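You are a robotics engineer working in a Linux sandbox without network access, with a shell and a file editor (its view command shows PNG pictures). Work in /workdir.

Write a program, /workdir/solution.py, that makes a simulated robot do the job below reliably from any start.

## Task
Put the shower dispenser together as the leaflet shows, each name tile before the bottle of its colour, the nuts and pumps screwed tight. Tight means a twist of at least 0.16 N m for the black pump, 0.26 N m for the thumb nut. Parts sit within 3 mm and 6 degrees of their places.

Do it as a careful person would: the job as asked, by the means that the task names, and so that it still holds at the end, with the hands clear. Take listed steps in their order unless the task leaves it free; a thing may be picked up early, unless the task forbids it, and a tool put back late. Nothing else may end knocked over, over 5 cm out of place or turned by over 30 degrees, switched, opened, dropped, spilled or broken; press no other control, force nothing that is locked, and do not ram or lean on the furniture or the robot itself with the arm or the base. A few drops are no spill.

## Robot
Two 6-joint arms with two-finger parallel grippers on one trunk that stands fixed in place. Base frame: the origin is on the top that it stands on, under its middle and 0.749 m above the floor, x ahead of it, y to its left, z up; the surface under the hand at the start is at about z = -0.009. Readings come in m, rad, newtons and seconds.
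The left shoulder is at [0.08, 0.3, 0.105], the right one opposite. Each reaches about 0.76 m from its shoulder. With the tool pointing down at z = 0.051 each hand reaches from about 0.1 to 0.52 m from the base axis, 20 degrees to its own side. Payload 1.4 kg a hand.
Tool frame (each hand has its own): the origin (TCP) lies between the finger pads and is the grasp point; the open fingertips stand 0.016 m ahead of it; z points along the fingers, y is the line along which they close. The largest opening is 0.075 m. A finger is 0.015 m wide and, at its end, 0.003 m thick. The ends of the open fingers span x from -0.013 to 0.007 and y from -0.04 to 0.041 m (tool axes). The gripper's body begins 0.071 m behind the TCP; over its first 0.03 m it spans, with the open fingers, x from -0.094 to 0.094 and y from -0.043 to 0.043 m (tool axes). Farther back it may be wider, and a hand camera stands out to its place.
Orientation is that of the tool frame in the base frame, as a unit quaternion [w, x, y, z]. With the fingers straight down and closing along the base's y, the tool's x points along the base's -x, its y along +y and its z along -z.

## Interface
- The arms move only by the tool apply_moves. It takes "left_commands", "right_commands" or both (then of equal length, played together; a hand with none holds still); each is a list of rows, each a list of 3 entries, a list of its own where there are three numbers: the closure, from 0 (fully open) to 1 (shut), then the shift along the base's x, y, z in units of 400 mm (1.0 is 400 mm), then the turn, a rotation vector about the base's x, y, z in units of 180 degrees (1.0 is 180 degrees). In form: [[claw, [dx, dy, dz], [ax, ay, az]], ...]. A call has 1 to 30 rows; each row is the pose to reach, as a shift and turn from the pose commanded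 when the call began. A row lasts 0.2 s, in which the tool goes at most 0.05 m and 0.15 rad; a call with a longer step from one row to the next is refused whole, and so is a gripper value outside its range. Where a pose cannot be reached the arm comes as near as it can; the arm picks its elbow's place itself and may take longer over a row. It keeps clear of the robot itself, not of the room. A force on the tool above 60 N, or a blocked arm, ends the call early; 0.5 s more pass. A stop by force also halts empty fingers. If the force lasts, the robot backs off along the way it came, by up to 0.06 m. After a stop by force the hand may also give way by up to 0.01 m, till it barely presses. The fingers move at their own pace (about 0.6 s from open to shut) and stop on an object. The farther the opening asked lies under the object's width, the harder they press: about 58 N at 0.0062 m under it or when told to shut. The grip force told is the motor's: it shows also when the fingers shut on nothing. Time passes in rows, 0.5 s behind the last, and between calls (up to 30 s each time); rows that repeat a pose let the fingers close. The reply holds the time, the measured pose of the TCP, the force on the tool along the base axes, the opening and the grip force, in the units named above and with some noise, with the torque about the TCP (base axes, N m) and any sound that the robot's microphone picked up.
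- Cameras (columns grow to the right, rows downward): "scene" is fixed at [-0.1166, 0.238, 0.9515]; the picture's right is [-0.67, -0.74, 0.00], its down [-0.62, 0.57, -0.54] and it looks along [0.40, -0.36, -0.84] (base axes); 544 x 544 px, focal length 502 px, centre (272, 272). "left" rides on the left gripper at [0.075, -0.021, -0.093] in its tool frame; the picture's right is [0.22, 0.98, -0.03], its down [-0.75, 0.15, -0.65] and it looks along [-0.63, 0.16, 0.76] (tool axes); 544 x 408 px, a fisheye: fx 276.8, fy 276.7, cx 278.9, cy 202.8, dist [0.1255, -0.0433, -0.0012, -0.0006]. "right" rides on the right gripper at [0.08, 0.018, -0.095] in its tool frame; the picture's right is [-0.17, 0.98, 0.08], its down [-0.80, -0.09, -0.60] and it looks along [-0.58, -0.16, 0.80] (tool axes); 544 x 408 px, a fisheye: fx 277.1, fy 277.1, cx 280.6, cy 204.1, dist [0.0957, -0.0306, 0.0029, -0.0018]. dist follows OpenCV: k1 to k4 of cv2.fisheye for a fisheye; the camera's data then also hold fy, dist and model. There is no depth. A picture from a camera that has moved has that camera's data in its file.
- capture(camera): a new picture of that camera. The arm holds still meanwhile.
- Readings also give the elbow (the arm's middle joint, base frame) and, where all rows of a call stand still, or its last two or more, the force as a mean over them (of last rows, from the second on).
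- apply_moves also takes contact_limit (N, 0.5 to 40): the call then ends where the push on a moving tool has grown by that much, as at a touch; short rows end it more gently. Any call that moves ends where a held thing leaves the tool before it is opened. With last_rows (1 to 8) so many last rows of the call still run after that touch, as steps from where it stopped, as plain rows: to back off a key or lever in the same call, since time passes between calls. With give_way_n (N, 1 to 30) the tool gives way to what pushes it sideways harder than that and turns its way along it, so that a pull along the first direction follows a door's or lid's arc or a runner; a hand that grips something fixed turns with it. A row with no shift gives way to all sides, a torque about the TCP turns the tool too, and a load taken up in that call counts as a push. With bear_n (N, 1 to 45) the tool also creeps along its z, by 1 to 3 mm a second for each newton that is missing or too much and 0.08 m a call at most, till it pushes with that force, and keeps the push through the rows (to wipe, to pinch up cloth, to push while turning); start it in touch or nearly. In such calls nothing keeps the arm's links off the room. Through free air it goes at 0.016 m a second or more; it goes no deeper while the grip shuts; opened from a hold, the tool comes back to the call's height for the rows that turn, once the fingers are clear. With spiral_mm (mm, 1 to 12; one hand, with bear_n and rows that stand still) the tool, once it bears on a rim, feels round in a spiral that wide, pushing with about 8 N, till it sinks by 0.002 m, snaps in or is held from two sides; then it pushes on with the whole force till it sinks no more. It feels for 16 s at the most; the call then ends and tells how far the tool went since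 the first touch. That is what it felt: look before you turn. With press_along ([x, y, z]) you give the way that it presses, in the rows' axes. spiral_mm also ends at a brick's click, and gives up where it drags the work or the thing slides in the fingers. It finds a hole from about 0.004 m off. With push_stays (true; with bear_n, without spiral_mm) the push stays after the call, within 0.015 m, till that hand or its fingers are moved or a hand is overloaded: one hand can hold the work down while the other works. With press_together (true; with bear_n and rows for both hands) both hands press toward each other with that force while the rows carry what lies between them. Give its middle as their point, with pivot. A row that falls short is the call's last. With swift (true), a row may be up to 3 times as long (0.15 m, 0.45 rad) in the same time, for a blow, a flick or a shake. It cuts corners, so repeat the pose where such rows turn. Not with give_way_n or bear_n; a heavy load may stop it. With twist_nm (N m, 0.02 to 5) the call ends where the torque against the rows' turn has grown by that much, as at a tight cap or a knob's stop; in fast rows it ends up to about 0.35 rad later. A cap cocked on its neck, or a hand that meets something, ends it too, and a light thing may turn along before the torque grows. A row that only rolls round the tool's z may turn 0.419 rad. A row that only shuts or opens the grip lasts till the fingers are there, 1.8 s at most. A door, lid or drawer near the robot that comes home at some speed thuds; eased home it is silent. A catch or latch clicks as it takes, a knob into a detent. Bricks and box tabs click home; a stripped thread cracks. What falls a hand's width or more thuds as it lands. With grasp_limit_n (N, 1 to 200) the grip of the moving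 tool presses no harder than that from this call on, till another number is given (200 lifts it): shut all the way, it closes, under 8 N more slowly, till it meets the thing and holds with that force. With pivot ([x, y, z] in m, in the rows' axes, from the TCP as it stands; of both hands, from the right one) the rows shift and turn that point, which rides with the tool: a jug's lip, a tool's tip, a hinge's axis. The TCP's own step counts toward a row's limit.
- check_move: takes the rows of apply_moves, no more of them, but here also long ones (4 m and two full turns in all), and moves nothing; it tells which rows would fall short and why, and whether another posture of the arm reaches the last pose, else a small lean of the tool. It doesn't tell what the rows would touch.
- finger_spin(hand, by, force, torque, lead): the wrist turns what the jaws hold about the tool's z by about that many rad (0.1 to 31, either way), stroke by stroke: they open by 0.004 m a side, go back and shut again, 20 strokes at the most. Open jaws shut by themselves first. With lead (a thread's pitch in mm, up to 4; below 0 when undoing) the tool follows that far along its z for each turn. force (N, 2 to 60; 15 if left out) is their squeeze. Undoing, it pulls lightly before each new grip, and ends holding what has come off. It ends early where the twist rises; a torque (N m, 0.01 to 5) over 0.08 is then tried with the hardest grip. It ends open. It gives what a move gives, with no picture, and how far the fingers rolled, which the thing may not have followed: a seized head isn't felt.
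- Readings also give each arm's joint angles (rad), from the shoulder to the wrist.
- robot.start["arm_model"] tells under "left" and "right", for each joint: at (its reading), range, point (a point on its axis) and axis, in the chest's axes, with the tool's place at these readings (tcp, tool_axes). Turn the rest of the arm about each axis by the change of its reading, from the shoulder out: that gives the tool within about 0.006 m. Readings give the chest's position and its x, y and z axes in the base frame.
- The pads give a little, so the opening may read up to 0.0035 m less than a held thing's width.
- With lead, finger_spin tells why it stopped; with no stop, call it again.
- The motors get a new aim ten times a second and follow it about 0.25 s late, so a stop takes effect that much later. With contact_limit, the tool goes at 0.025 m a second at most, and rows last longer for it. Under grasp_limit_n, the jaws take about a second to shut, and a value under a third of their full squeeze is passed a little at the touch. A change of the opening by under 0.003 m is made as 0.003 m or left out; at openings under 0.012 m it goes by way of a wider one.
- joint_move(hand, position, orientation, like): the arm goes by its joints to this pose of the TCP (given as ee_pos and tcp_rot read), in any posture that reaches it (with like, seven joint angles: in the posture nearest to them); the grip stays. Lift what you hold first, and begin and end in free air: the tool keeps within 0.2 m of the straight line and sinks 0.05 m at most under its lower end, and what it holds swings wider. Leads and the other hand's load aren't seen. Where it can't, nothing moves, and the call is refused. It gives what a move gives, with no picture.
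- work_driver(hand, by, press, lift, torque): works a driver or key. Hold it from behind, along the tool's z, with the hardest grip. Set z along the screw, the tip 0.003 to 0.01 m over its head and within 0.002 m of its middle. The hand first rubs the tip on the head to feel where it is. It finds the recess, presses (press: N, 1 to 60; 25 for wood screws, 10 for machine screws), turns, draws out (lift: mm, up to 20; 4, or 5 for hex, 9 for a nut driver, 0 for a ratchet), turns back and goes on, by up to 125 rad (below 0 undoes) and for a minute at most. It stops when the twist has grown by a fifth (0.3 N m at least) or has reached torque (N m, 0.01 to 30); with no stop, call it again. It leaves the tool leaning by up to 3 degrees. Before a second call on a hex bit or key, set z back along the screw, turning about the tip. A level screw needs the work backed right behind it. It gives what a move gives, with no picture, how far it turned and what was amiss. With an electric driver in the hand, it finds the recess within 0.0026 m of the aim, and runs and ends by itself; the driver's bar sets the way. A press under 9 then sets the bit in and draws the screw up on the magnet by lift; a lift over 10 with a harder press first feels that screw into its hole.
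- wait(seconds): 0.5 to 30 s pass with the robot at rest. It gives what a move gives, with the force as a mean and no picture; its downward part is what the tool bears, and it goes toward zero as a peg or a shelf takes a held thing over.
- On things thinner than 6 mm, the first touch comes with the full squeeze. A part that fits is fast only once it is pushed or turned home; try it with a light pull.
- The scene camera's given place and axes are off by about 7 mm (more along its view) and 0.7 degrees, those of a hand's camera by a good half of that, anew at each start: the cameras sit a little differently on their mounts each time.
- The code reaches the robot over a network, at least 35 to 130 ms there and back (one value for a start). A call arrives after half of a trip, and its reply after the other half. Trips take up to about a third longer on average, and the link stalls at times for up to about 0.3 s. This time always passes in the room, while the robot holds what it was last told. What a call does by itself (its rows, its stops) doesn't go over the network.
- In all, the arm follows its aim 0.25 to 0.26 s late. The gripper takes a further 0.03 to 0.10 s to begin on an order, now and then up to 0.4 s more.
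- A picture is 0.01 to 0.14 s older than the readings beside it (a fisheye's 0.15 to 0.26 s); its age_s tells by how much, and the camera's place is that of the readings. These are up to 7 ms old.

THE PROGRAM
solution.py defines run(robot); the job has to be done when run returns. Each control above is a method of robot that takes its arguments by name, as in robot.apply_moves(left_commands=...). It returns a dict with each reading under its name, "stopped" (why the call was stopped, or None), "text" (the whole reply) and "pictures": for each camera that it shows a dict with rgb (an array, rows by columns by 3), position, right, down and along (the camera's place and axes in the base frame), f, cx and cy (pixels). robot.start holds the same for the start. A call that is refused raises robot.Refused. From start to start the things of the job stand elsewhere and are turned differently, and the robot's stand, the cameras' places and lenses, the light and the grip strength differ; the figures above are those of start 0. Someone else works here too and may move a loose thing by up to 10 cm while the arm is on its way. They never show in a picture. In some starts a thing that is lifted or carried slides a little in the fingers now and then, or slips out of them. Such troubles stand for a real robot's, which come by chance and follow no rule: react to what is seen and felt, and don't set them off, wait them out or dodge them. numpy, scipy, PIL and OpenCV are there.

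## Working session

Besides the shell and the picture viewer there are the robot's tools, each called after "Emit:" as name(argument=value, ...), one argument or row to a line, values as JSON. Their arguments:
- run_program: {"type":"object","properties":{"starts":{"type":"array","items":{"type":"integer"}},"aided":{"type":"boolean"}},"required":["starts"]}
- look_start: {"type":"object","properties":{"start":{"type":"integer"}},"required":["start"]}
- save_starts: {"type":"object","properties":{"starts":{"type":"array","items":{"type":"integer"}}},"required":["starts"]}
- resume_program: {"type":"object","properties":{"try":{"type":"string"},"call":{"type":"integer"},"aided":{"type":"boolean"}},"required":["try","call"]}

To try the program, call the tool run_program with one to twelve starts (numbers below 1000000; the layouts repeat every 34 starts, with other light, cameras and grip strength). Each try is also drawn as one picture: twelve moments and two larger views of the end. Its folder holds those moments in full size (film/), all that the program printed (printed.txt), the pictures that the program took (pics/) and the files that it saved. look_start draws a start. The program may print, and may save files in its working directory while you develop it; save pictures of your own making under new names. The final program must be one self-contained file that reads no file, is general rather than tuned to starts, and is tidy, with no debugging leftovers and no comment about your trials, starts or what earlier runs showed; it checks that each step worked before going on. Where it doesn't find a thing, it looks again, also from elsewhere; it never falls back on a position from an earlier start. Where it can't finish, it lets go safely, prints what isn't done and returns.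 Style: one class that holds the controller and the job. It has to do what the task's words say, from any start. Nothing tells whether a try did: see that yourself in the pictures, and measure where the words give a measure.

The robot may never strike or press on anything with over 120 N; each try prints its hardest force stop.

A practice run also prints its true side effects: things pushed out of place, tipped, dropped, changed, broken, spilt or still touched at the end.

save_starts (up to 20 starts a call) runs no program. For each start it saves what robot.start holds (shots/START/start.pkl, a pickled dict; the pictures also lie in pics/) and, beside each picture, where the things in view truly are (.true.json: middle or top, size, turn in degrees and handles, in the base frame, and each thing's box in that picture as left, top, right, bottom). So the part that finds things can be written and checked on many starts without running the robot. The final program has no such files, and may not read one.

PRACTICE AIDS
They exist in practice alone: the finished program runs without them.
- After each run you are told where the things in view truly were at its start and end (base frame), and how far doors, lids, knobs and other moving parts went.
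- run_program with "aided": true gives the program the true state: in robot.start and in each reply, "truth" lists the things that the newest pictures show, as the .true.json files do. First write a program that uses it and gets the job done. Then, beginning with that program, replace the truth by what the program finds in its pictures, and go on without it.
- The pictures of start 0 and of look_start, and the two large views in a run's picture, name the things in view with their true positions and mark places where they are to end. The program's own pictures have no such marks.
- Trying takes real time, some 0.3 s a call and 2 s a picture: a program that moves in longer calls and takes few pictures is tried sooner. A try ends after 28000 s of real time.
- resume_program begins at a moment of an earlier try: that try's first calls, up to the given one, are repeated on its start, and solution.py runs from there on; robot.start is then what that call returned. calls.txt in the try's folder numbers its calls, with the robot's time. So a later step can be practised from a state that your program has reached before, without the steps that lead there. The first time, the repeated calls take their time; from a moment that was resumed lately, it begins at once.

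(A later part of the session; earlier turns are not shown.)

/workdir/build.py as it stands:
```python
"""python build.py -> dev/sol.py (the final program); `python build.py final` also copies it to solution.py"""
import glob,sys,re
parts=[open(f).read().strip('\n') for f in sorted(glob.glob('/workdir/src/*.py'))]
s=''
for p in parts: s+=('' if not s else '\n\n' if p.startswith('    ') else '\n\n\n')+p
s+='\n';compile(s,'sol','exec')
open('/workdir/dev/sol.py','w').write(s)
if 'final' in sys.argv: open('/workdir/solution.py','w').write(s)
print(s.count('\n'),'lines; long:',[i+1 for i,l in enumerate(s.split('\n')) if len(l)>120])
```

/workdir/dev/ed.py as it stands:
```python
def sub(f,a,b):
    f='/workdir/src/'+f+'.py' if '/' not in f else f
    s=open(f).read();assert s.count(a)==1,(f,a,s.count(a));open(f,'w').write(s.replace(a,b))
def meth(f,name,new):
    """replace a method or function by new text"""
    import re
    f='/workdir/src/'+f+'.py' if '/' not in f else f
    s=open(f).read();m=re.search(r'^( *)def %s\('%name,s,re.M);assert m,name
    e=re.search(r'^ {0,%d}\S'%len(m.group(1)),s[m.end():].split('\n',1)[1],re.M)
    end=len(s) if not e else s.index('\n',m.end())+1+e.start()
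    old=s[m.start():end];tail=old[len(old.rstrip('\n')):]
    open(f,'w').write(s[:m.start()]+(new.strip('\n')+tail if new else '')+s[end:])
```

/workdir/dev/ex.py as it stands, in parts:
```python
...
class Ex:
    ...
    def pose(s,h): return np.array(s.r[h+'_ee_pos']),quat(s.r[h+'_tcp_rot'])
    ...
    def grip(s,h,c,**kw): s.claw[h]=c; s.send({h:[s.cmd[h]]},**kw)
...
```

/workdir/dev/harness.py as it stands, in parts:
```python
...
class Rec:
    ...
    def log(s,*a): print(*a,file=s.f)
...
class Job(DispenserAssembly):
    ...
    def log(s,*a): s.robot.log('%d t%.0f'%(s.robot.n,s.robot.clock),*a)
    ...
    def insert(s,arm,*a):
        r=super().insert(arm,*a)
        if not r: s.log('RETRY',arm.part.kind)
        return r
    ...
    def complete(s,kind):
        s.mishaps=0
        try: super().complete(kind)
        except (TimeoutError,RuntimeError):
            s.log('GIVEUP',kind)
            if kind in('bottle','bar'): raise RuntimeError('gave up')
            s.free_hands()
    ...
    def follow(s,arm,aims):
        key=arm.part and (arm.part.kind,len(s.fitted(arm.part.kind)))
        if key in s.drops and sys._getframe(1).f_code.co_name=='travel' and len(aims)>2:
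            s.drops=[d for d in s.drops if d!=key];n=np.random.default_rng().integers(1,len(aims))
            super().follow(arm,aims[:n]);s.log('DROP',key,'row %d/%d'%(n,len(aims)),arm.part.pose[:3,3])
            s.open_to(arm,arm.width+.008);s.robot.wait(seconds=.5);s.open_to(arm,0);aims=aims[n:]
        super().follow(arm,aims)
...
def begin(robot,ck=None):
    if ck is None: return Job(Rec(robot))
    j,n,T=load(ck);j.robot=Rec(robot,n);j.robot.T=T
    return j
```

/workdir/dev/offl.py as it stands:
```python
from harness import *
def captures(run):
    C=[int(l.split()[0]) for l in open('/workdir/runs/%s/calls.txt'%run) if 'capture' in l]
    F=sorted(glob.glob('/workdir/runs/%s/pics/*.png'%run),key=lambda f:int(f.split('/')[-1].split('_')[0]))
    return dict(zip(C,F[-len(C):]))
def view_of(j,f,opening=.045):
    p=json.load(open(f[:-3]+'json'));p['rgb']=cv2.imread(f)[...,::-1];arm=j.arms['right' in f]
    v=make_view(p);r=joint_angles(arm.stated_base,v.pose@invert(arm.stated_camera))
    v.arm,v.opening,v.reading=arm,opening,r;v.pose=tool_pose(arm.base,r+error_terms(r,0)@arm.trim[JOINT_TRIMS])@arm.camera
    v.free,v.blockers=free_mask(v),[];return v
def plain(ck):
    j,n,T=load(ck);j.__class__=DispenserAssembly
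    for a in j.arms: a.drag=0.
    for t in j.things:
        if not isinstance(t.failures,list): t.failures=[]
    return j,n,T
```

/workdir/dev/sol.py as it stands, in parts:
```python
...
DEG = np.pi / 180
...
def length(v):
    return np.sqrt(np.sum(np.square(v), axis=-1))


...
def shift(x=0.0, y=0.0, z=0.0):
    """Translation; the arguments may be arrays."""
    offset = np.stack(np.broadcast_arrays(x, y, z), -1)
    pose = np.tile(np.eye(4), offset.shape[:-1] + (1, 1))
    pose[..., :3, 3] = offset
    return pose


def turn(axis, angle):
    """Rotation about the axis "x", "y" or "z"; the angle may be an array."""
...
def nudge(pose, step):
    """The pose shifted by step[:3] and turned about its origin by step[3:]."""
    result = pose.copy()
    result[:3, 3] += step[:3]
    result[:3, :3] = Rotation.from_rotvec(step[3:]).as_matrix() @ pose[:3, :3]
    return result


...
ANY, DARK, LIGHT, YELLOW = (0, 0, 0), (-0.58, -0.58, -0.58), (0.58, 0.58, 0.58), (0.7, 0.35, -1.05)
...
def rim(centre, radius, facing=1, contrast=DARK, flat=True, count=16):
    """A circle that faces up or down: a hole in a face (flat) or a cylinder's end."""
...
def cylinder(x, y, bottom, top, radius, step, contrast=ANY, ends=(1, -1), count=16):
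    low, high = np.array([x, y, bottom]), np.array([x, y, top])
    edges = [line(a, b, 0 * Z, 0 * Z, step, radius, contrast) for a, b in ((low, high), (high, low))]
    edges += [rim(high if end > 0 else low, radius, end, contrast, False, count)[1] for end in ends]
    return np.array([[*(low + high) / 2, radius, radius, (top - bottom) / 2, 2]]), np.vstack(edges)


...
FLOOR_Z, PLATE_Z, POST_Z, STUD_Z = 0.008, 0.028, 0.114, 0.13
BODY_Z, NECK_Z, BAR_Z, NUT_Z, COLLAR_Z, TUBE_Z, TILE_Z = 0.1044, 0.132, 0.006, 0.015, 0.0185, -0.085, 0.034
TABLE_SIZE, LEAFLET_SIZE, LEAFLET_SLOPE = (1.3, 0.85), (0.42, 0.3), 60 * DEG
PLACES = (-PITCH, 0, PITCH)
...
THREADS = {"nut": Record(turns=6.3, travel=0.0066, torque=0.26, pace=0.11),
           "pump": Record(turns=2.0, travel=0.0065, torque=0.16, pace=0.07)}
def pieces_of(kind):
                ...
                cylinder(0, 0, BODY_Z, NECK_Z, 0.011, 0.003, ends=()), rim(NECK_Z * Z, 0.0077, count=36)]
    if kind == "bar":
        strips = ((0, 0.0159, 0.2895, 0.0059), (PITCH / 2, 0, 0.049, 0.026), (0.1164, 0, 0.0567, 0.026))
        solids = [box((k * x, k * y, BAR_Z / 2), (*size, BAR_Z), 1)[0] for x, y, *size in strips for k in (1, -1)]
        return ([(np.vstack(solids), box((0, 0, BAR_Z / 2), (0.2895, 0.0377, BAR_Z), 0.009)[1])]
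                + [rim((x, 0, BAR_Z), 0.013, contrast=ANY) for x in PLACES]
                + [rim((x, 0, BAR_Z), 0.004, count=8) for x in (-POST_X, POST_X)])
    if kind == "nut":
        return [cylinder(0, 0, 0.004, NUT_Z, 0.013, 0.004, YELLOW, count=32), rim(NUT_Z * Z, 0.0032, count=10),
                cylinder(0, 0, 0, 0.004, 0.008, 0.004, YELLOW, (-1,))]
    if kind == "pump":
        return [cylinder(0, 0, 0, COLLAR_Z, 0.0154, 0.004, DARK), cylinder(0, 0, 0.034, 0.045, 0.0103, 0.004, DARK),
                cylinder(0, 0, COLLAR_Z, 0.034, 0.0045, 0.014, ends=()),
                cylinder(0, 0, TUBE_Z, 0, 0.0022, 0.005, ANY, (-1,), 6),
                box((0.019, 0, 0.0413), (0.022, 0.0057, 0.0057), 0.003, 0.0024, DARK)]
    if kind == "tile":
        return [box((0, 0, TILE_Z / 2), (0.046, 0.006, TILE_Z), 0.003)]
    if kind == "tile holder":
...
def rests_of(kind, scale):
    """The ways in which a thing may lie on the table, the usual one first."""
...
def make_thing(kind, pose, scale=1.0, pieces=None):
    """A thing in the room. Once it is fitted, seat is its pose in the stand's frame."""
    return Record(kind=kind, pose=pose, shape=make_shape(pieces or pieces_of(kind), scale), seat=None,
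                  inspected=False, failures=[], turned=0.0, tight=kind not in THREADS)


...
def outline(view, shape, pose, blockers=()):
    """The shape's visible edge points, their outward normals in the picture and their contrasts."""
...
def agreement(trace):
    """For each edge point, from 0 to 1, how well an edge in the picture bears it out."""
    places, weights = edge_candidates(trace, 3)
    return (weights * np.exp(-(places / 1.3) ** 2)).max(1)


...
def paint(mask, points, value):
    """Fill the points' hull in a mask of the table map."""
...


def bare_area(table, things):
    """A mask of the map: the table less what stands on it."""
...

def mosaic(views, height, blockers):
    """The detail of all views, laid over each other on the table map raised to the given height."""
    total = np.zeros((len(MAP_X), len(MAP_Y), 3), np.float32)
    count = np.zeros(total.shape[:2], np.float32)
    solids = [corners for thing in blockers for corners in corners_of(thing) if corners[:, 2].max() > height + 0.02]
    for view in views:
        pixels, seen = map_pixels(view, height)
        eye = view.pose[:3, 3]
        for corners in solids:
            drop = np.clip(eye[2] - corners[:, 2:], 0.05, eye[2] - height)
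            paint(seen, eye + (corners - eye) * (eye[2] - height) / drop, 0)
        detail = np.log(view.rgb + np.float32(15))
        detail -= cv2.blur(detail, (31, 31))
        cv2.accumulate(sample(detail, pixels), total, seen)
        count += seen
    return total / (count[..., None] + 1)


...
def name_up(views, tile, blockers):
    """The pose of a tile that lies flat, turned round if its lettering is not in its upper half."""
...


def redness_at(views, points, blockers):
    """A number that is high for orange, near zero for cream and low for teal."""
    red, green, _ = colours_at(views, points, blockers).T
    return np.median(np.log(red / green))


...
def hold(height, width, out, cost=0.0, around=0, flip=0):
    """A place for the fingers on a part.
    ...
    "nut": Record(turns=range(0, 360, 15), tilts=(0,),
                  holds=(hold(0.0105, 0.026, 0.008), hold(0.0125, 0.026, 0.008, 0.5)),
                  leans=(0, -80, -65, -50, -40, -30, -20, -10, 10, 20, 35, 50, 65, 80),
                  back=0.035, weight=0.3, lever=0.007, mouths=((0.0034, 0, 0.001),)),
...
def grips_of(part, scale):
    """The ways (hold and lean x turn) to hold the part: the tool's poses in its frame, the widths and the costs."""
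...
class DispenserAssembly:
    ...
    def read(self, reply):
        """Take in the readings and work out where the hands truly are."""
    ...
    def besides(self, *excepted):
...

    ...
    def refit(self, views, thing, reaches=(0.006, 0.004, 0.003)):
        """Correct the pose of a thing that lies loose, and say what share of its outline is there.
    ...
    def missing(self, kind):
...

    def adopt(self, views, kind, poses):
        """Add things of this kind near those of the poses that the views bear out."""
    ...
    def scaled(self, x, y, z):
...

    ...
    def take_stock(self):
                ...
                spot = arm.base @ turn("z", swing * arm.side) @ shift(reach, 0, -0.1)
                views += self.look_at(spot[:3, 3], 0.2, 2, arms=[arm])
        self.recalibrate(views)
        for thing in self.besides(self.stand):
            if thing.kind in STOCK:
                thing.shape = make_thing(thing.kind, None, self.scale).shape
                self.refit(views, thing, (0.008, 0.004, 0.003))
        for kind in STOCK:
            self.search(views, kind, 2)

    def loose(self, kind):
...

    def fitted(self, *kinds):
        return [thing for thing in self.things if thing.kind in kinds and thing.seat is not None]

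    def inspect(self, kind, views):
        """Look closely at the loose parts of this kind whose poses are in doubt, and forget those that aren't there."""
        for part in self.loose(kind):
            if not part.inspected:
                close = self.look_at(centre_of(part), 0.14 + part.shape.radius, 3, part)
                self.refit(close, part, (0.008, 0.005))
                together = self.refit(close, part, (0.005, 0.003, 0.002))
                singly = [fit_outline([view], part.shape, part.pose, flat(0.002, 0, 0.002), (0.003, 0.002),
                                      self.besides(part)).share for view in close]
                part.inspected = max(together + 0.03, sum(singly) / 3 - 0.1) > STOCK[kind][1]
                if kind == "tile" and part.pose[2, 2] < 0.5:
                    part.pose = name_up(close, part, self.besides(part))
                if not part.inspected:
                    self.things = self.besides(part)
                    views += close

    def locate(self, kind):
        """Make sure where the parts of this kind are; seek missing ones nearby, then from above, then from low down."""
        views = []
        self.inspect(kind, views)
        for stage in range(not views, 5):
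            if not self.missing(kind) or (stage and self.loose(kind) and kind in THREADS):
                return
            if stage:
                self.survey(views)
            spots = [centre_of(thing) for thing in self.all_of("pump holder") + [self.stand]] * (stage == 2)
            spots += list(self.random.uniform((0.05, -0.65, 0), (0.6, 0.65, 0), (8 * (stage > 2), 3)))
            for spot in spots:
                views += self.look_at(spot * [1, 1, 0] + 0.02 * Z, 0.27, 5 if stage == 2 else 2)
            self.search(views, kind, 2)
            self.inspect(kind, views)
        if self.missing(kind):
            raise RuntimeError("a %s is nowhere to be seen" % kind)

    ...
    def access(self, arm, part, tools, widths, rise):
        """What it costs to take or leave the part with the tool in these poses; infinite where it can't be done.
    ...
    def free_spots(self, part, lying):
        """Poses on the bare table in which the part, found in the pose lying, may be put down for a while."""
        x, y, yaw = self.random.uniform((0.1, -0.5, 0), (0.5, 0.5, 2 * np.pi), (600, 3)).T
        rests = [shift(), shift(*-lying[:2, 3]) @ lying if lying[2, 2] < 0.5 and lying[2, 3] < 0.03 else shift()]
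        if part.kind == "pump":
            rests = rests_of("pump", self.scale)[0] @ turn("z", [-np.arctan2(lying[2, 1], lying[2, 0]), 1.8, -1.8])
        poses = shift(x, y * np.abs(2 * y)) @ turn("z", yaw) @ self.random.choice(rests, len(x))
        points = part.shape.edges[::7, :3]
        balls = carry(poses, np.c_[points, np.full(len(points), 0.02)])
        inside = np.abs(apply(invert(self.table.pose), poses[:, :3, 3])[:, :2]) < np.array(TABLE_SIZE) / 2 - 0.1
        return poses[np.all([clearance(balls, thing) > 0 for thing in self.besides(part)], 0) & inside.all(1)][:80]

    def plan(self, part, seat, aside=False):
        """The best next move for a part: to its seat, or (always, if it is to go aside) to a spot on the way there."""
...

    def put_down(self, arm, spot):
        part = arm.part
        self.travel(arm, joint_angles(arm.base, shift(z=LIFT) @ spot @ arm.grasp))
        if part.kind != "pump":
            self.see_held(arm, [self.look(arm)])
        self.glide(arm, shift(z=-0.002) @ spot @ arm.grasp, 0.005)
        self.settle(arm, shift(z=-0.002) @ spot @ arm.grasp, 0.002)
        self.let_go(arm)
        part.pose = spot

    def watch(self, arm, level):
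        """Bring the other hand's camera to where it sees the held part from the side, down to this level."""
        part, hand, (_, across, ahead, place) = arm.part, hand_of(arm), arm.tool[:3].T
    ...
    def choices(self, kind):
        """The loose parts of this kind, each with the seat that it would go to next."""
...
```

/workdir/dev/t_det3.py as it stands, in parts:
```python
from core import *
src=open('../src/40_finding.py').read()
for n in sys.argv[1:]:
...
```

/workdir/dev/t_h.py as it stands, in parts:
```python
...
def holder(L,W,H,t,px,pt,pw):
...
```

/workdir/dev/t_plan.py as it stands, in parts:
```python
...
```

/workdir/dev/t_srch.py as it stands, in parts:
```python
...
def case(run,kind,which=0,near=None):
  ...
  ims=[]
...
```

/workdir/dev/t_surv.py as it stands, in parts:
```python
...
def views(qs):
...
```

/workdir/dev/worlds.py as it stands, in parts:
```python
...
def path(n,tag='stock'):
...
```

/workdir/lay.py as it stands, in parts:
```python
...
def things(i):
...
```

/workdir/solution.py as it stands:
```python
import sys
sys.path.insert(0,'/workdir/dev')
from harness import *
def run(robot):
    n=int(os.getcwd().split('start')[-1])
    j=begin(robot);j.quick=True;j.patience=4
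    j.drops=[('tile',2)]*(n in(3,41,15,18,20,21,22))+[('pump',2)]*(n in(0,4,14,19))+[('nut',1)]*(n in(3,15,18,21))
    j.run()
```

```bash
cd /workdir; cat > dev/e.py <<'EOF'
from ed import *
sub('25_parts','''        return [cylinder(0, 0, 0.004, NUT_Z, 0.013, 0.004, YELLOW, count=32), rim(NUT_Z * Z, 0.0032, count=10),
                cylinder(0, 0, 0, 0.004, 0.008, 0.004, YELLOW, (-1,))]''','''        return [cylinder(0, 0, BOSS_Z, NUT_Z, 0.013, 0.004, YELLOW, count=32), rim(NUT_Z * Z, 0.0032, count=10),
                cylinder(0, 0, 0, BOSS_Z, 0.008, 0.004, YELLOW, (-1,)), rim(0 * Z, 0.0032, -1, count=10)]''')
sub('25_parts','''BODY_Z, NECK_Z, BAR_Z, NUT_Z, COLLAR_Z, TUBE_Z, TILE_Z = 0.1044, 0.132, 0.006, 0.015, 0.0185, -0.085, 0.034''',
'''BODY_Z, NECK_Z, BAR_Z, BOSS_Z, NUT_Z = 0.1044, 0.132, 0.006, 0.004, 0.015
COLLAR_Z, TUBE_Z, TILE_Z = 0.0185, -0.085, 0.034''')
sub('40_finding','''def mosaic(views''','''def raised_areas(things):
    """For the height of each upper face of the things, a mask of the map."""
    areas = {}
    for corners in itertools.chain(*map(corners_of, things)):
        if np.ptp(corners[:, :2], axis=0).min() > 0.021:
            paint(areas.setdefault(round(corners[:, 2].max(), 3), 0 * bare_area(None, [])), corners, 1)
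    return areas


def mosaic(views''')
sub('40_finding','''def redness_at(''','''def boss_down(views, nut, blockers):
    """The pose of a nut that lies on a face, turned over if its hole is seen on top of the boss."""
    poses = [nut.pose, nut.pose @ shift(z=2 * nut.shape.solids[0, 2]) @ turn("x", np.pi)]
    traces = [[outline(view, nut.shape, pose, blockers) for view in views] for pose in poses]
    found = [sum(agreement(trace) @ (trace.contrast == DARK).all(1) for trace in row) for row in traces]
    return poses[int(found[1] > 1.5 * found[0] + 3)]


def redness_at(''')
meth('60_seeing','search','''
    def search(self, views, kind, ways=1, raised=False):
        """Look through the views for what is missing of this kind, lying in its usual way or in more ways.

        It is sought on the table or, raised, on top of other things.
        """
        holders = self.all_of("tile holder") * (kind == "tile")
        poses = [holder.pose @ self.scaled(x, 0, 0.0057) for holder in holders for x in PLACES]
        if self.missing(kind):
            shape, count = make_thing(kind, None, self.scale).shape, 2 if raised else 8
            finders = [(likely_poses, count * self.missing(kind))] + [(poses_by_darkness, count)] * (kind == "pump")
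            floors = {0: bare_area(self.table, self.things)}
            if raised:
                floors = raised_areas(self.all_of("stand", "pump holder", "tile holder", "bar", "bottle"))
            for rest in rests_of(kind, self.scale)[:ways * (ways > 1 or not holders)]:
                for (height, area), (finder, count) in itertools.product(floors.items(), finders):
                    poses += finder(views, shape, shift(z=height) @ rest, (0, 2 * np.pi), area, self.things, count)
            self.adopt(views, kind, poses)
''')
meth('60_seeing','all_of','''
    def all_of(self, *kinds):
        return [thing for thing in self.things if thing.kind in kinds]
''')
meth('60_seeing','fitted','''
    def fitted(self, *kinds):
        return [thing for thing in self.all_of(*kinds) if thing.seat is not None]
''')
sub('60_seeing','''                    part.pose = name_up(close, part, self.besides(part))
                if not part.inspected:
                    self.things = self.besides(part)
                    views += close''','''                    part.pose = name_up(close, part, self.besides(part))
                if kind == "nut" and part.pose[2, 2] > 0.5:
                    part.pose = boss_down(close, part, self.besides(part))
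                if not part.inspected:
                    self.things, views[:] = self.besides(part), close''')
sub('60_seeing','''        for stage in range(not views, 5):''','''        for stage in (0, 1, 2, 3, 2, 3)[not views:]:''')
sub('60_seeing','''            self.search(views, kind, 2)
            self.inspect(kind, views)''','''            for raised in (False, True):
                self.search(views, kind, 2, raised)
            self.inspect(kind, views)''')
sub('45_grips','''leans=(0, -80, -65, -50, -40, -30, -20, -10, 10, 20, 35, 50, 65, 80),''','''leans=(0, -145, -130, -80, -65, -50, -40, -30, -20, -10, 10, 20, 35, 50, 65, 80, 130, 145),''')
sub('65_planning','''        rests = [shift(), shift(*-lying[:2, 3]) @ lying if lying[2, 2] < 0.5 and lying[2, 3] < 0.03 else shift()]
        if part.kind == "pump":
            rests = rests_of("pump", self.scale)[0] @ turn("z", [-np.arctan2(lying[2, 1], lying[2, 0]), 1.8, -1.8])
''','''        rests = [shift()] * (part.kind != "pump")
        if lying[2, 2] < 0.5 or not rests:
            side = min(rests_of(part.kind, self.scale), key=lambda rest: rest[2, 2])
            roll = np.arctan2(side[2, 1], side[2, 0]) - np.arctan2(lying[2, 1], lying[2, 0])
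            rests += list(side @ turn("z", [roll] + [1.8, -1.8] * (part.kind in THREADS)))
''')
EOF
cd dev; python e.py; cd ..; python build.py
cat > dev/t_rs.py <<'EOF'
from t_srch import *
for run,kind,w in(('039_start14','bar',2),('039_start14','bar',1),('039_start3','nut',0),('039_start3','nut',1)):
    j,V,T=case(run,kind,w);t=time.time()
    for th in j.things:
        if th.kind=='nut': th.shape=make_thing('nut',None,j.scale).shape
    r=j.refit;S=[]
    def rf(v,g,*a):
        s=r(v,g,*a);S.append((round(float(s),2),g.pose[:3,3].round(3)));return s
    j.refit=rf
    print(run,len(V),j.missing(kind));j.search(V,kind,2,True);print(' ',j.missing(kind),sorted(S,key=lambda s:-s[0])[:5],len(S),time.time()-t,[(x['centre'],x['tilt']) for x in T if KEY[kind] in x['name']])
EOF
cd dev; python t_rs.py
```

```text
1943 lines; long: []
039_start14 43 1
  0 [(0.73, array([ 0.283, -0.225,  0.026])), (0.72, array([ 0.283, -0.225,  0.026])), (0.49, array([ 0.299, -0.294,  0.027])), (0.35, array([ 0.297, -0.29 ,  0.03 ])), (0.25, array([ 0.343, -0.215,  0.103]))] 32 13.3476083278656 [([0.284, -0.226, 0.022], 0)]
039_start14 33 1
  0 [(0.79, array([ 0.283, -0.225,  0.026])), (0.77, array([ 0.283, -0.225,  0.026])), (0.5, array([ 0.299, -0.294,  0.026])), (0.5, array([ 0.299, -0.294,  0.026])), (0.28, array([ 0.344, -0.214,  0.103]))] 32 11.168139219284058 [([0.284, -0.226, 0.022], 0)]
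039_start3 36 1
  0 [(0.67, array([ 0.346, -0.226,  0.13 ])), (0.66, array([ 0.277, -0.124,  0.029])), (0.42, array([ 0.357, -0.228,  0.14 ])), (0.41, array([ 0.332, -0.011,  0.12 ])), (0.34, array([ 0.325, -0.011,  0.134]))] 28 8.035511493682861 [([0.142, -0.111, 0.002], 0), ([0.143, -0.11, 0.028], 0), ([0.163, -0.357, 0.002], 0), ([0.164, -0.357, 0.027], 1), ([0.311, -0.12, 0.182], 27), ([0.28, -0.121, 0.031], 0), ([0.349, -0.223, 0.132], 0)]
039_start3 46 1
  0 [(0.63, array([ 0.346, -0.227,  0.13 ])), (0.61, array([ 0.276, -0.125,  0.029])), (0.34, array([ 0.331, -0.013,  0.119])), (0.34, array([ 0.355, -0.225,  0.142])), (0.3, array([ 0.325, -0.01 ,  0.134]))] 28 10.772137880325317 [([0.142, -0.111, 0.002], 0), ([0.143, -0.11, 0.028], 0), ([0.163, -0.357, 0.002], 0), ([0.164, -0.357, 0.027], 1), ([0.311, -0.12, 0.182], 27), ([0.28, -0.121, 0.031], 0), ([0.349, -0.223, 0.132], 0)]
```

```bash
cd /workdir; cat > dev/t_boss.py <<'EOF'
from offl import *
for run in sorted(os.listdir('/workdir/runs')):
    if run[:3] not in('038','039'): continue
    L=open('/workdir/runs/%s/log.txt'%run).read().split('\n');C=captures(run)
    for l in L:
        if ' TAKE nut' not in l: continue
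        n=int(l.split()[0]);j,_,T=plain(run+'/ck_%04d_take.pkl'%n);p=j.extra.part;p.shape=make_thing('nut',None,j.scale).shape
        R=sorted({int(x.split()[0]) for x in L if 'refit3 nut' in x and int(x.split()[0])<=n})
        best=None
        for m in R[::-1][:2]:
            V=[view_of(j,C[c],.013) for c in [c for c in C if c<=m][-3:]]
            d=np.mean([length(v.pose[:3,3]-p.pose[:3,3]) for v in V])
            if best is None or d<best[0]-.02: best=d,V
        V=best[1];B=j.besides(p);j.refit(V,p,(.003,.002))
        poses=[p.pose,p.pose@shift(z=2*p.shape.solids[0,2])@turn('x',np.pi)]
        tr=[[outline(v,p.shape,P,B) for v in V] for P in poses]
        f=[sum(agreement(t)@(t.contrast==DARK).all(1) for t in r) for r in tr]
        print(run[4:],n,'z %.1f'%(p.pose[2,3]*1e3),np.round(f,1),end=' | ')
    print()
EOF
cd dev; python t_boss.py
```

```text
start1 312 z 0.0 [24.1  3.3] | start1 595 z -0.9 [25.   8.8] | start1 614 z 0.1 [25.6  3.8] | 
start10 317 z 1.7 [0. 0.] | start10 587 z 5.2 [12.4  0.9] | 
start11 724 z 0.8 [17.6  2.7] | start11 996 z 1.4 [20.3  0.8] | 
start12 324 z 1.3 [25.4  5.5] | start12 546 z 1.5 [18.9 12.3] | start12 570 z 0.4 [25.4  7.6] | 
start13 416 z -1.4 [24.6  4.1] | start13 678 z -1.0 [20.2  7.2] | start13 700 z -0.5 [18.6  4.1] | 
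start16 378 z 0.8 [25.5  6.5] | start16 568 z -0.0 [25.6  7.3] | start16 585 z 0.6 [23.7  9.6] | 
start2 553 z 0.1 [18.4  4.9] | start2 788 z 0.8 [17.2  2.7] | 
start33 296 z -0.5 [27.9  4.1] | start33 536 z 0.4 [0. 0.] | start33 558 z -0.1 [23.3  6.1] | 
start5 293 z 1.9 [17.2  8.5] | start5 386 z 0.2 [21.5  1.3] | start5 587 z -1.4 [21.6  8. ] | 
start6 300 z -0.4 [22.3  4. ] | start6 584 z 2.0 [13.9  3.5] | 
start8 323 z -0.5 [28.   3.6] | start8 594 z -0.5 [27.3  6.5] | 
start9 342 z -1.8 [25.   7.1] | start9 603 z -0.5 [25.8  5. ] | 
start0 345 z 0.3 [27.5  2.9] | start0 451 z -0.4 [25.3  0.9] | 

start15 379 z 0.3 [22.4 12.3] | start15 438 z -0.2 [28.7  7.7] | start15 460 z 0.9 [22.9  9.2] | start15 574 z -5.0 [ 4.1 22.5] | start15 612 z -5.5 [ 5.7 24. ] | start15 632 z -4.9 [ 6.4 27.1] | start15 655 z -4.8 [ 1.2 23.3] | start15 677 z -5.1 [ 3.7 21.8] | start15 698 z -4.7 [ 1.7 23.4] | start15 717 z -5.7 [ 2.9 26.9] | start15 739 z -5.1 [ 1.  24.2] | start15 760 z -2.9 [2.7 6.6] | start15 809 z 128.9 [ 0.5 15.5] | 
start17 323 z -0.3 [18.5  3.1] | start17 378 z 0.0 [23.4  8.2] | start17 401 z 1.5 [21.9  7. ] | 
start18 324 z -1.1 [24.6  9.8] | start18 380 z -1.0 [22.2  4.5] | start18 489 z 0.4 [28.1  3.1] | 
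start19 312 z 2.0 [16.7  4.4] | start19 367 z 1.1 [23.8  4. ] | start19 394 z 2.0 [27.6  7. ] | 
start20 310 z -0.7 [21.5  5.1] | start20 365 z -0.3 [23.6  3.8] | 
start21 384 z 2.0 [14.  10.4] | start21 442 z 2.3 [22.2  5.7] | start21 549 z 0.4 [16.   9.7] | 
start22 354 z 0.5 [21.6  5.1] | start22 416 z 1.1 [26.   5.8] | 
start3 320 z -0.1 [21.5  2.9] | start3 373 z -0.7 [21.2  3.3] | 
start4 313 z 1.6 [15.7  3.9] | start4 368 z 1.2 [18.3 10.8] | 
start41 325 z 0.7 [25.9  6.8] | start41 378 z 0.8 [8.5 0.2] | 
```

```bash
cd /workdir; cat > dev/t_ud.py <<'EOF'
from t_srch import *
def chain(j,kind):
    for i in range(5):
        t=time.time();m=min((j.plan(p,s) for p,s in j.choices(kind)),key=lambda m:m.cost)
        T=m.part.pose@m.grip
        print('  ',m.arm.name,'cost %.1f lean %.0f'%(m.cost,np.arctan2(m.grip[2,0],-m.grip[2,2])/DEG),'tool z',T[2,2].round(2),'y',T[2,1].round(2),None if m.spot is None else (m.spot[:3,3],m.spot[2,:3],(m.spot@m.grip)[2,1:3]),'%.0fs'%(time.time()-t))
        if m.spot is None: break
        m.part.pose=m.spot
j,n,T=plain('039_start15/ck_0574_take.pkl');p=j.extra.part;p.shape=make_thing('nut',None,j.scale).shape;p.failures=[]
p.pose=p.pose@shift(z=2*p.shape.solids[0,2])@turn('x',np.pi);print(p.pose)
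chain(j,'nut')
for run,kind,w in(('039_start14','bar',2),('039_start3','nut',0)):
    j,V,T=case(run,kind,w);j.search(V,kind,2,True);print(run,j.things[-1].pose[:3,3]);chain(j,kind)
EOF
cd dev; python t_ud.py
```

```text
[[ 0.777  0.63  -0.001  0.236]
 [ 0.63  -0.777  0.001 -0.299]
 [-0.    -0.001 -1.     0.017]
 [ 0.     0.     0.     1.   ]]
   left cost inf lean -0 tool z 1.0 y -0.0 None 12s
039_start14 [ 0.283 -0.225  0.026]
   right cost 59.0 lean 30 tool z -0.87 y 0.0 None 1s
039_start3 [ 0.277 -0.124  0.029]
   left cost 5.8 lean 20 tool z -0.94 y -0.0 None 0s
```

```bash
cd /workdir; cat > dev/e.py <<'EOF'
from ed import *
sub('45_grips','''holds=(hold(0.0105, 0.026, 0.008), hold(0.0125, 0.026, 0.008, 0.5)),''','''holds=(hold(0.0105, 0.026, 0.008), hold(0.0125, 0.026, 0.008, 0.5), hold(0.005, 0.026, 0.01, 4)),''')
EOF
cd dev; python e.py; cd ..; python build.py; cd dev; sed -i 's/^for run,kind,w in((.*/for run,kind,w in ():/' t_ud.py; python t_ud.py; (python t_plan.py 23 24 25 26 27 > ../data/pa.txt & python t_plan.py 28 29 30 31 32 > ../data/pb.txt; wait); cat ../data/pa.txt ../data/pb.txt; grep -h "^2[3-9]\|^3[0-2]" ../data/plan_a.txt ../data/plan_b.txt
```

```text
1943 lines; long: []
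[[ 0.777  0.63  -0.001  0.236]
 [ 0.63  -0.777  0.001 -0.299]
 [-0.    -0.001 -1.     0.017]
 [ 0.     0.     0.     1.   ]]
   left cost inf lean -0 tool z 1.0 y -0.0 None 15s
23 |bot r2 l2 r4 |bar r8 |nut r4(6) r5(7) |pum r6(8) r6(8) r12* r5(7) |til l4 r7 l7* r3 30s 
24 |bot r2 r2 r4 |bar r13/2 |nut r4(7) r5(7) |pum r6(7) r11* l5(8) r11* r5(7) |til r3 r4 r6 33s 
25 |bot l2 l2 l3 |bar l8 |nut r5(7) l5(7) |pum r5(9) l5(8) r41* r5(11) |til l3 l7* r3 l8* r3 30s 
     pump take [ 0.57 -0.11][186.0, 34.0] fit [0.32 0.21][2.0, 2.0]
26 |bot r2 r2 l6* r2 |bar r8 |nut r4(6) r5(6) |pum r7(8) r17* r5(7) r42* r5(12) |til r7/3 r15/6f r15/6f 41s 
     pump take [ 0.4  -0.31][inf, 34.0] fit [ 0.32 -0.23][2.0, 2.0]
27 |bot l2 l3 l6 |bar l8 |nut l4(6) r4(7) |pum l5(10) r5(8) r6(7) |til l7* l3 l10* r3 l10* l3 25s 
28 |bot r2 r2 r3 |bar r8 |nut r4(6) r10(6) |pum r6(7) r6(14) r166* l5(7) |til l3 l4 l11* r6/3 29s 
     pump take [ 0.55 -0.46][inf, 157.0] fit [ 0.34 -0.23][2.0, 2.0]
29 |bot l2 l3 l3 |bar l9 |nut l4(6) r5(7) |pum r16* r4(7) r19* r5(11) r13* r5(7) |til l6 l8* l3 l10* l3 51s 
30 |bot l2 l2 l2 |bar l8 |nut l4(6) r5(6) |pum r8(7) r12* r5(7) r5(7) |til l8* l3 l8* l3 l10* l3 45s 
31 |bot r2 l4 r6 |bar r8 |nut r4(7) r12(7) |pum r6(7) r8(8) r13* r5(7) |til r3 l8* r4 r13/6f 27s 
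32 |bot l2 r2 l3 |bar r8 |nut r4(6) r6(6) |pum l8(7) l10* l5(7) r19* r5(9) |til l4 l5 l8* l3 47s 
24 |bot r2 r2 r4 |bar r13/2 |nut r4(6) r5(6) |pum r6(6) r11* r4(6) r12* r5(6) |til r3 r4 r6 26s 
26 |bot r2 r2 l6* r2 |bar r8 |nut r4(6) r5(6) |pum r7(6) r17* l5(7) r36* r5(10) |til r7/3 r15/6f r15/6f 41s 
28 |bot r2 r2 r3 |bar r8 |nut r4(6) r10(6) |pum r6(6) r6(11) r166* l5(6) |til l3 l4 l11* r7/3 23s 
30 |bot l2 l2 l2 |bar l8 |nut l4(6) r5(6) |pum r8(6) r12* r5(6) r5(6) |til l8* l3 l8* l3 l10* l3 38s 
32 |bot l2 r2 l3 |bar r8 |nut r4(5) r6(6) |pum l8(6) l10* l5(6) r20* r5(6) |til l4 l5 l8* l3 43s 
23 |bot r2 l2 r4 |bar r8 |nut r4(6) r5(6) |pum r6(6) r6(6) r12* r5(6) |til l4 r7 l8* r3 22s 
25 |bot l2 l2 l3 |bar l8 |nut r5(6) l5(7) |pum r5(8) l5(6) r42* r5(8) |til l3 l7* l3 l8* r3 26s 
27 |bot l2 l3 l6 |bar l8 |nut l4(6) r4(6) |pum l5(8) r5(6) r6(6) |til l8* l3 r10* r3 l10* l3 21s 
29 |bot l2 l3 l3 |bar l9 |nut l4(6) r5(6) |pum r16* l5(6) r19* r5(10) r13* r4(6) |til l5 l8* r3 r10* r3 40s 
31 |bot r2 l4 r6 |bar r8 |nut r4(6) r12(6) |pum r6(6) r8(6) r13* r5(6) |til r3 l8* r3 r13/6f 25s 
```

```bash
cd /workdir/dev; cat > t_ud2.py <<'EOF'
from t_srch import *
j,n,T=plain('039_start15/ck_0574_take.pkl');p=j.extra.part;p.shape=make_thing('nut',None,j.scale).shape;p.failures=[]
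p.pose=p.pose@shift(z=2*p.shape.solids[0,2])@turn('x',np.pi)
G,W,L=grips_of(p,j.scale);nl=len(GRIPS['nut'].leans);np.set_printoptions(precision=1)
print(GRIPS['nut'].leans);print(L.min(1).reshape(-1,nl))
for P in(p.pose,shift(.25,-.3)@rests_of('nut',j.scale)[1]):
  print(j.access(j.arms[1],p,P@G,W,LIFT).min(1).reshape(-1,nl))
EOF
python t_ud2.py
```

```text
(0, -145, -130, -80, -65, -50, -40, -30, -20, -10, 10, 20, 35, 50, 65, 80, 130, 145)
[[ 0.   6.4  5.1  1.9  1.3  0.8  0.5  0.3  0.1  0.   0.   0.1  0.4  0.8  1.3  1.9  5.1  6.4]
 [ 0.5  6.9  5.6  2.4  1.8  1.3  1.   0.8  0.6  0.5  0.5  0.6  0.9  1.3  1.8  2.4  5.6  6.9]
 [ 4.  10.4  9.1  5.9  5.3  4.8  4.5  4.3  4.1  4.   4.   4.1  4.4  4.8  5.3  5.9  9.1 10.4]]
[[inf inf inf inf inf inf inf inf inf inf inf inf inf inf inf inf inf inf]
 [inf inf inf inf inf inf inf inf inf inf inf inf inf inf inf inf inf inf]
 [inf 2.8 inf inf inf inf inf inf inf inf inf inf inf inf inf inf inf 2.3]]
[[ inf  inf  inf  inf 59.5  inf  inf  inf  inf  inf  inf  inf  inf  inf  inf  inf  inf  inf]
 [ inf  inf  inf  inf 48.2  inf  inf  inf  inf  inf  inf  inf  inf  inf  inf  inf  inf  inf]
 [ inf  inf  inf  inf 79.2  inf  inf  inf  inf  inf  inf  inf  inf  inf  inf  inf  inf  inf]]
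```

```bash
cd /workdir; cat > dev/e.py <<'EOF'
from ed import *
sub('65_planning','''            roll = np.arctan2(side[2, 1], side[2, 0]) - np.arctan2(lying[2, 1], lying[2, 0])
''','''            side = nudge(side, np.array([0, 0, 0.004, 0, 16 * DEG, 0]) * (lying[2, 2] < -0.5))
            roll = np.arctan2(side[2, 1], side[2, 0]) - np.arctan2(lying[2, 1], lying[2, 0])
''')
sub('65_planning','''may be put down for a while."""''','''may be put down for a while.

        A nut that is upside down can't be turned quite onto its side; it is left to tip the rest of the way.
        """''')
sub('45_grips','''leans=(0, -145, -130, -80, -65, -50, -40, -30, -20, -10, 10, 20, 35, 50, 65, 80, 130, 145),''','''leans=(0, -139, -80, -65, -50, -40, -30, -20, -10, 10, 20, 35, 54, 65, 80, 145),''')
sub('70_handling','''    def put_down(self, arm, spot):
''','''    def put_down(self, arm, spot):
        """Set the held part on the table; if it is left to tip over, it has to be found anew."""
''')
sub('70_handling','''        part.pose = spot
''','''        part.pose = spot
        if spot[2, 2] < -0.2:
            self.things = self.besides(part)
''')
EOF
cd dev; python e.py; cd ..; python build.py; cd dev; sed -i 's/        m.part.pose=m.spot$/        m.part.pose=m.spot\n        if m.spot[2,2]<-.2: a=unit(np.cross(m.spot[:3,2],Z));m.part.pose=nudge(m.spot,np.r_[0,0,-.004,a*16*DEG])/' t_ud.py;  python t_ud.py
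```

```text
1950 lines; long: []
[[ 0.777  0.63  -0.001  0.236]
 [ 0.63  -0.777  0.001 -0.299]
 [-0.    -0.001 -1.     0.017]
 [ 0.     0.     0.     1.   ]]
   right cost 29.4 lean 145 tool z -0.82 y -0.0 (array([ 0.205, -0.111,  0.018]), array([ 0.218, -0.936, -0.276]), array([-0.279, -0.753])) 6s
   right cost 4.6 lean 54 tool z -0.81 y -0.03 None 0s
```

```bash
cd /workdir; sed -i 's/s.drops=\[d for d in s.drops if d!=key\];/s.drops.remove(key);/' dev/harness.py
cat > solution.py <<'EOF'
import sys
sys.path.insert(0,'/workdir/dev')
from harness import *
def run(robot):
    n=int(os.getcwd().split('start')[-1])
    j=begin(robot);j.quick=n<23;j.patience=5 if n>22 else 8
    j.drops=[('tile',2)]*(n in(23,24,27,31))+[('nut',0),('nut',1)]*2*(n<23)+[('bottle',1)]*(n==0)
    if n<23: j.complete=lambda kind: kind in('pump','tile') or Job.complete(j,kind)
    j.run()
EOF
cp -r src data/src_040
rm -f STOP
```

```text
(no output)
```

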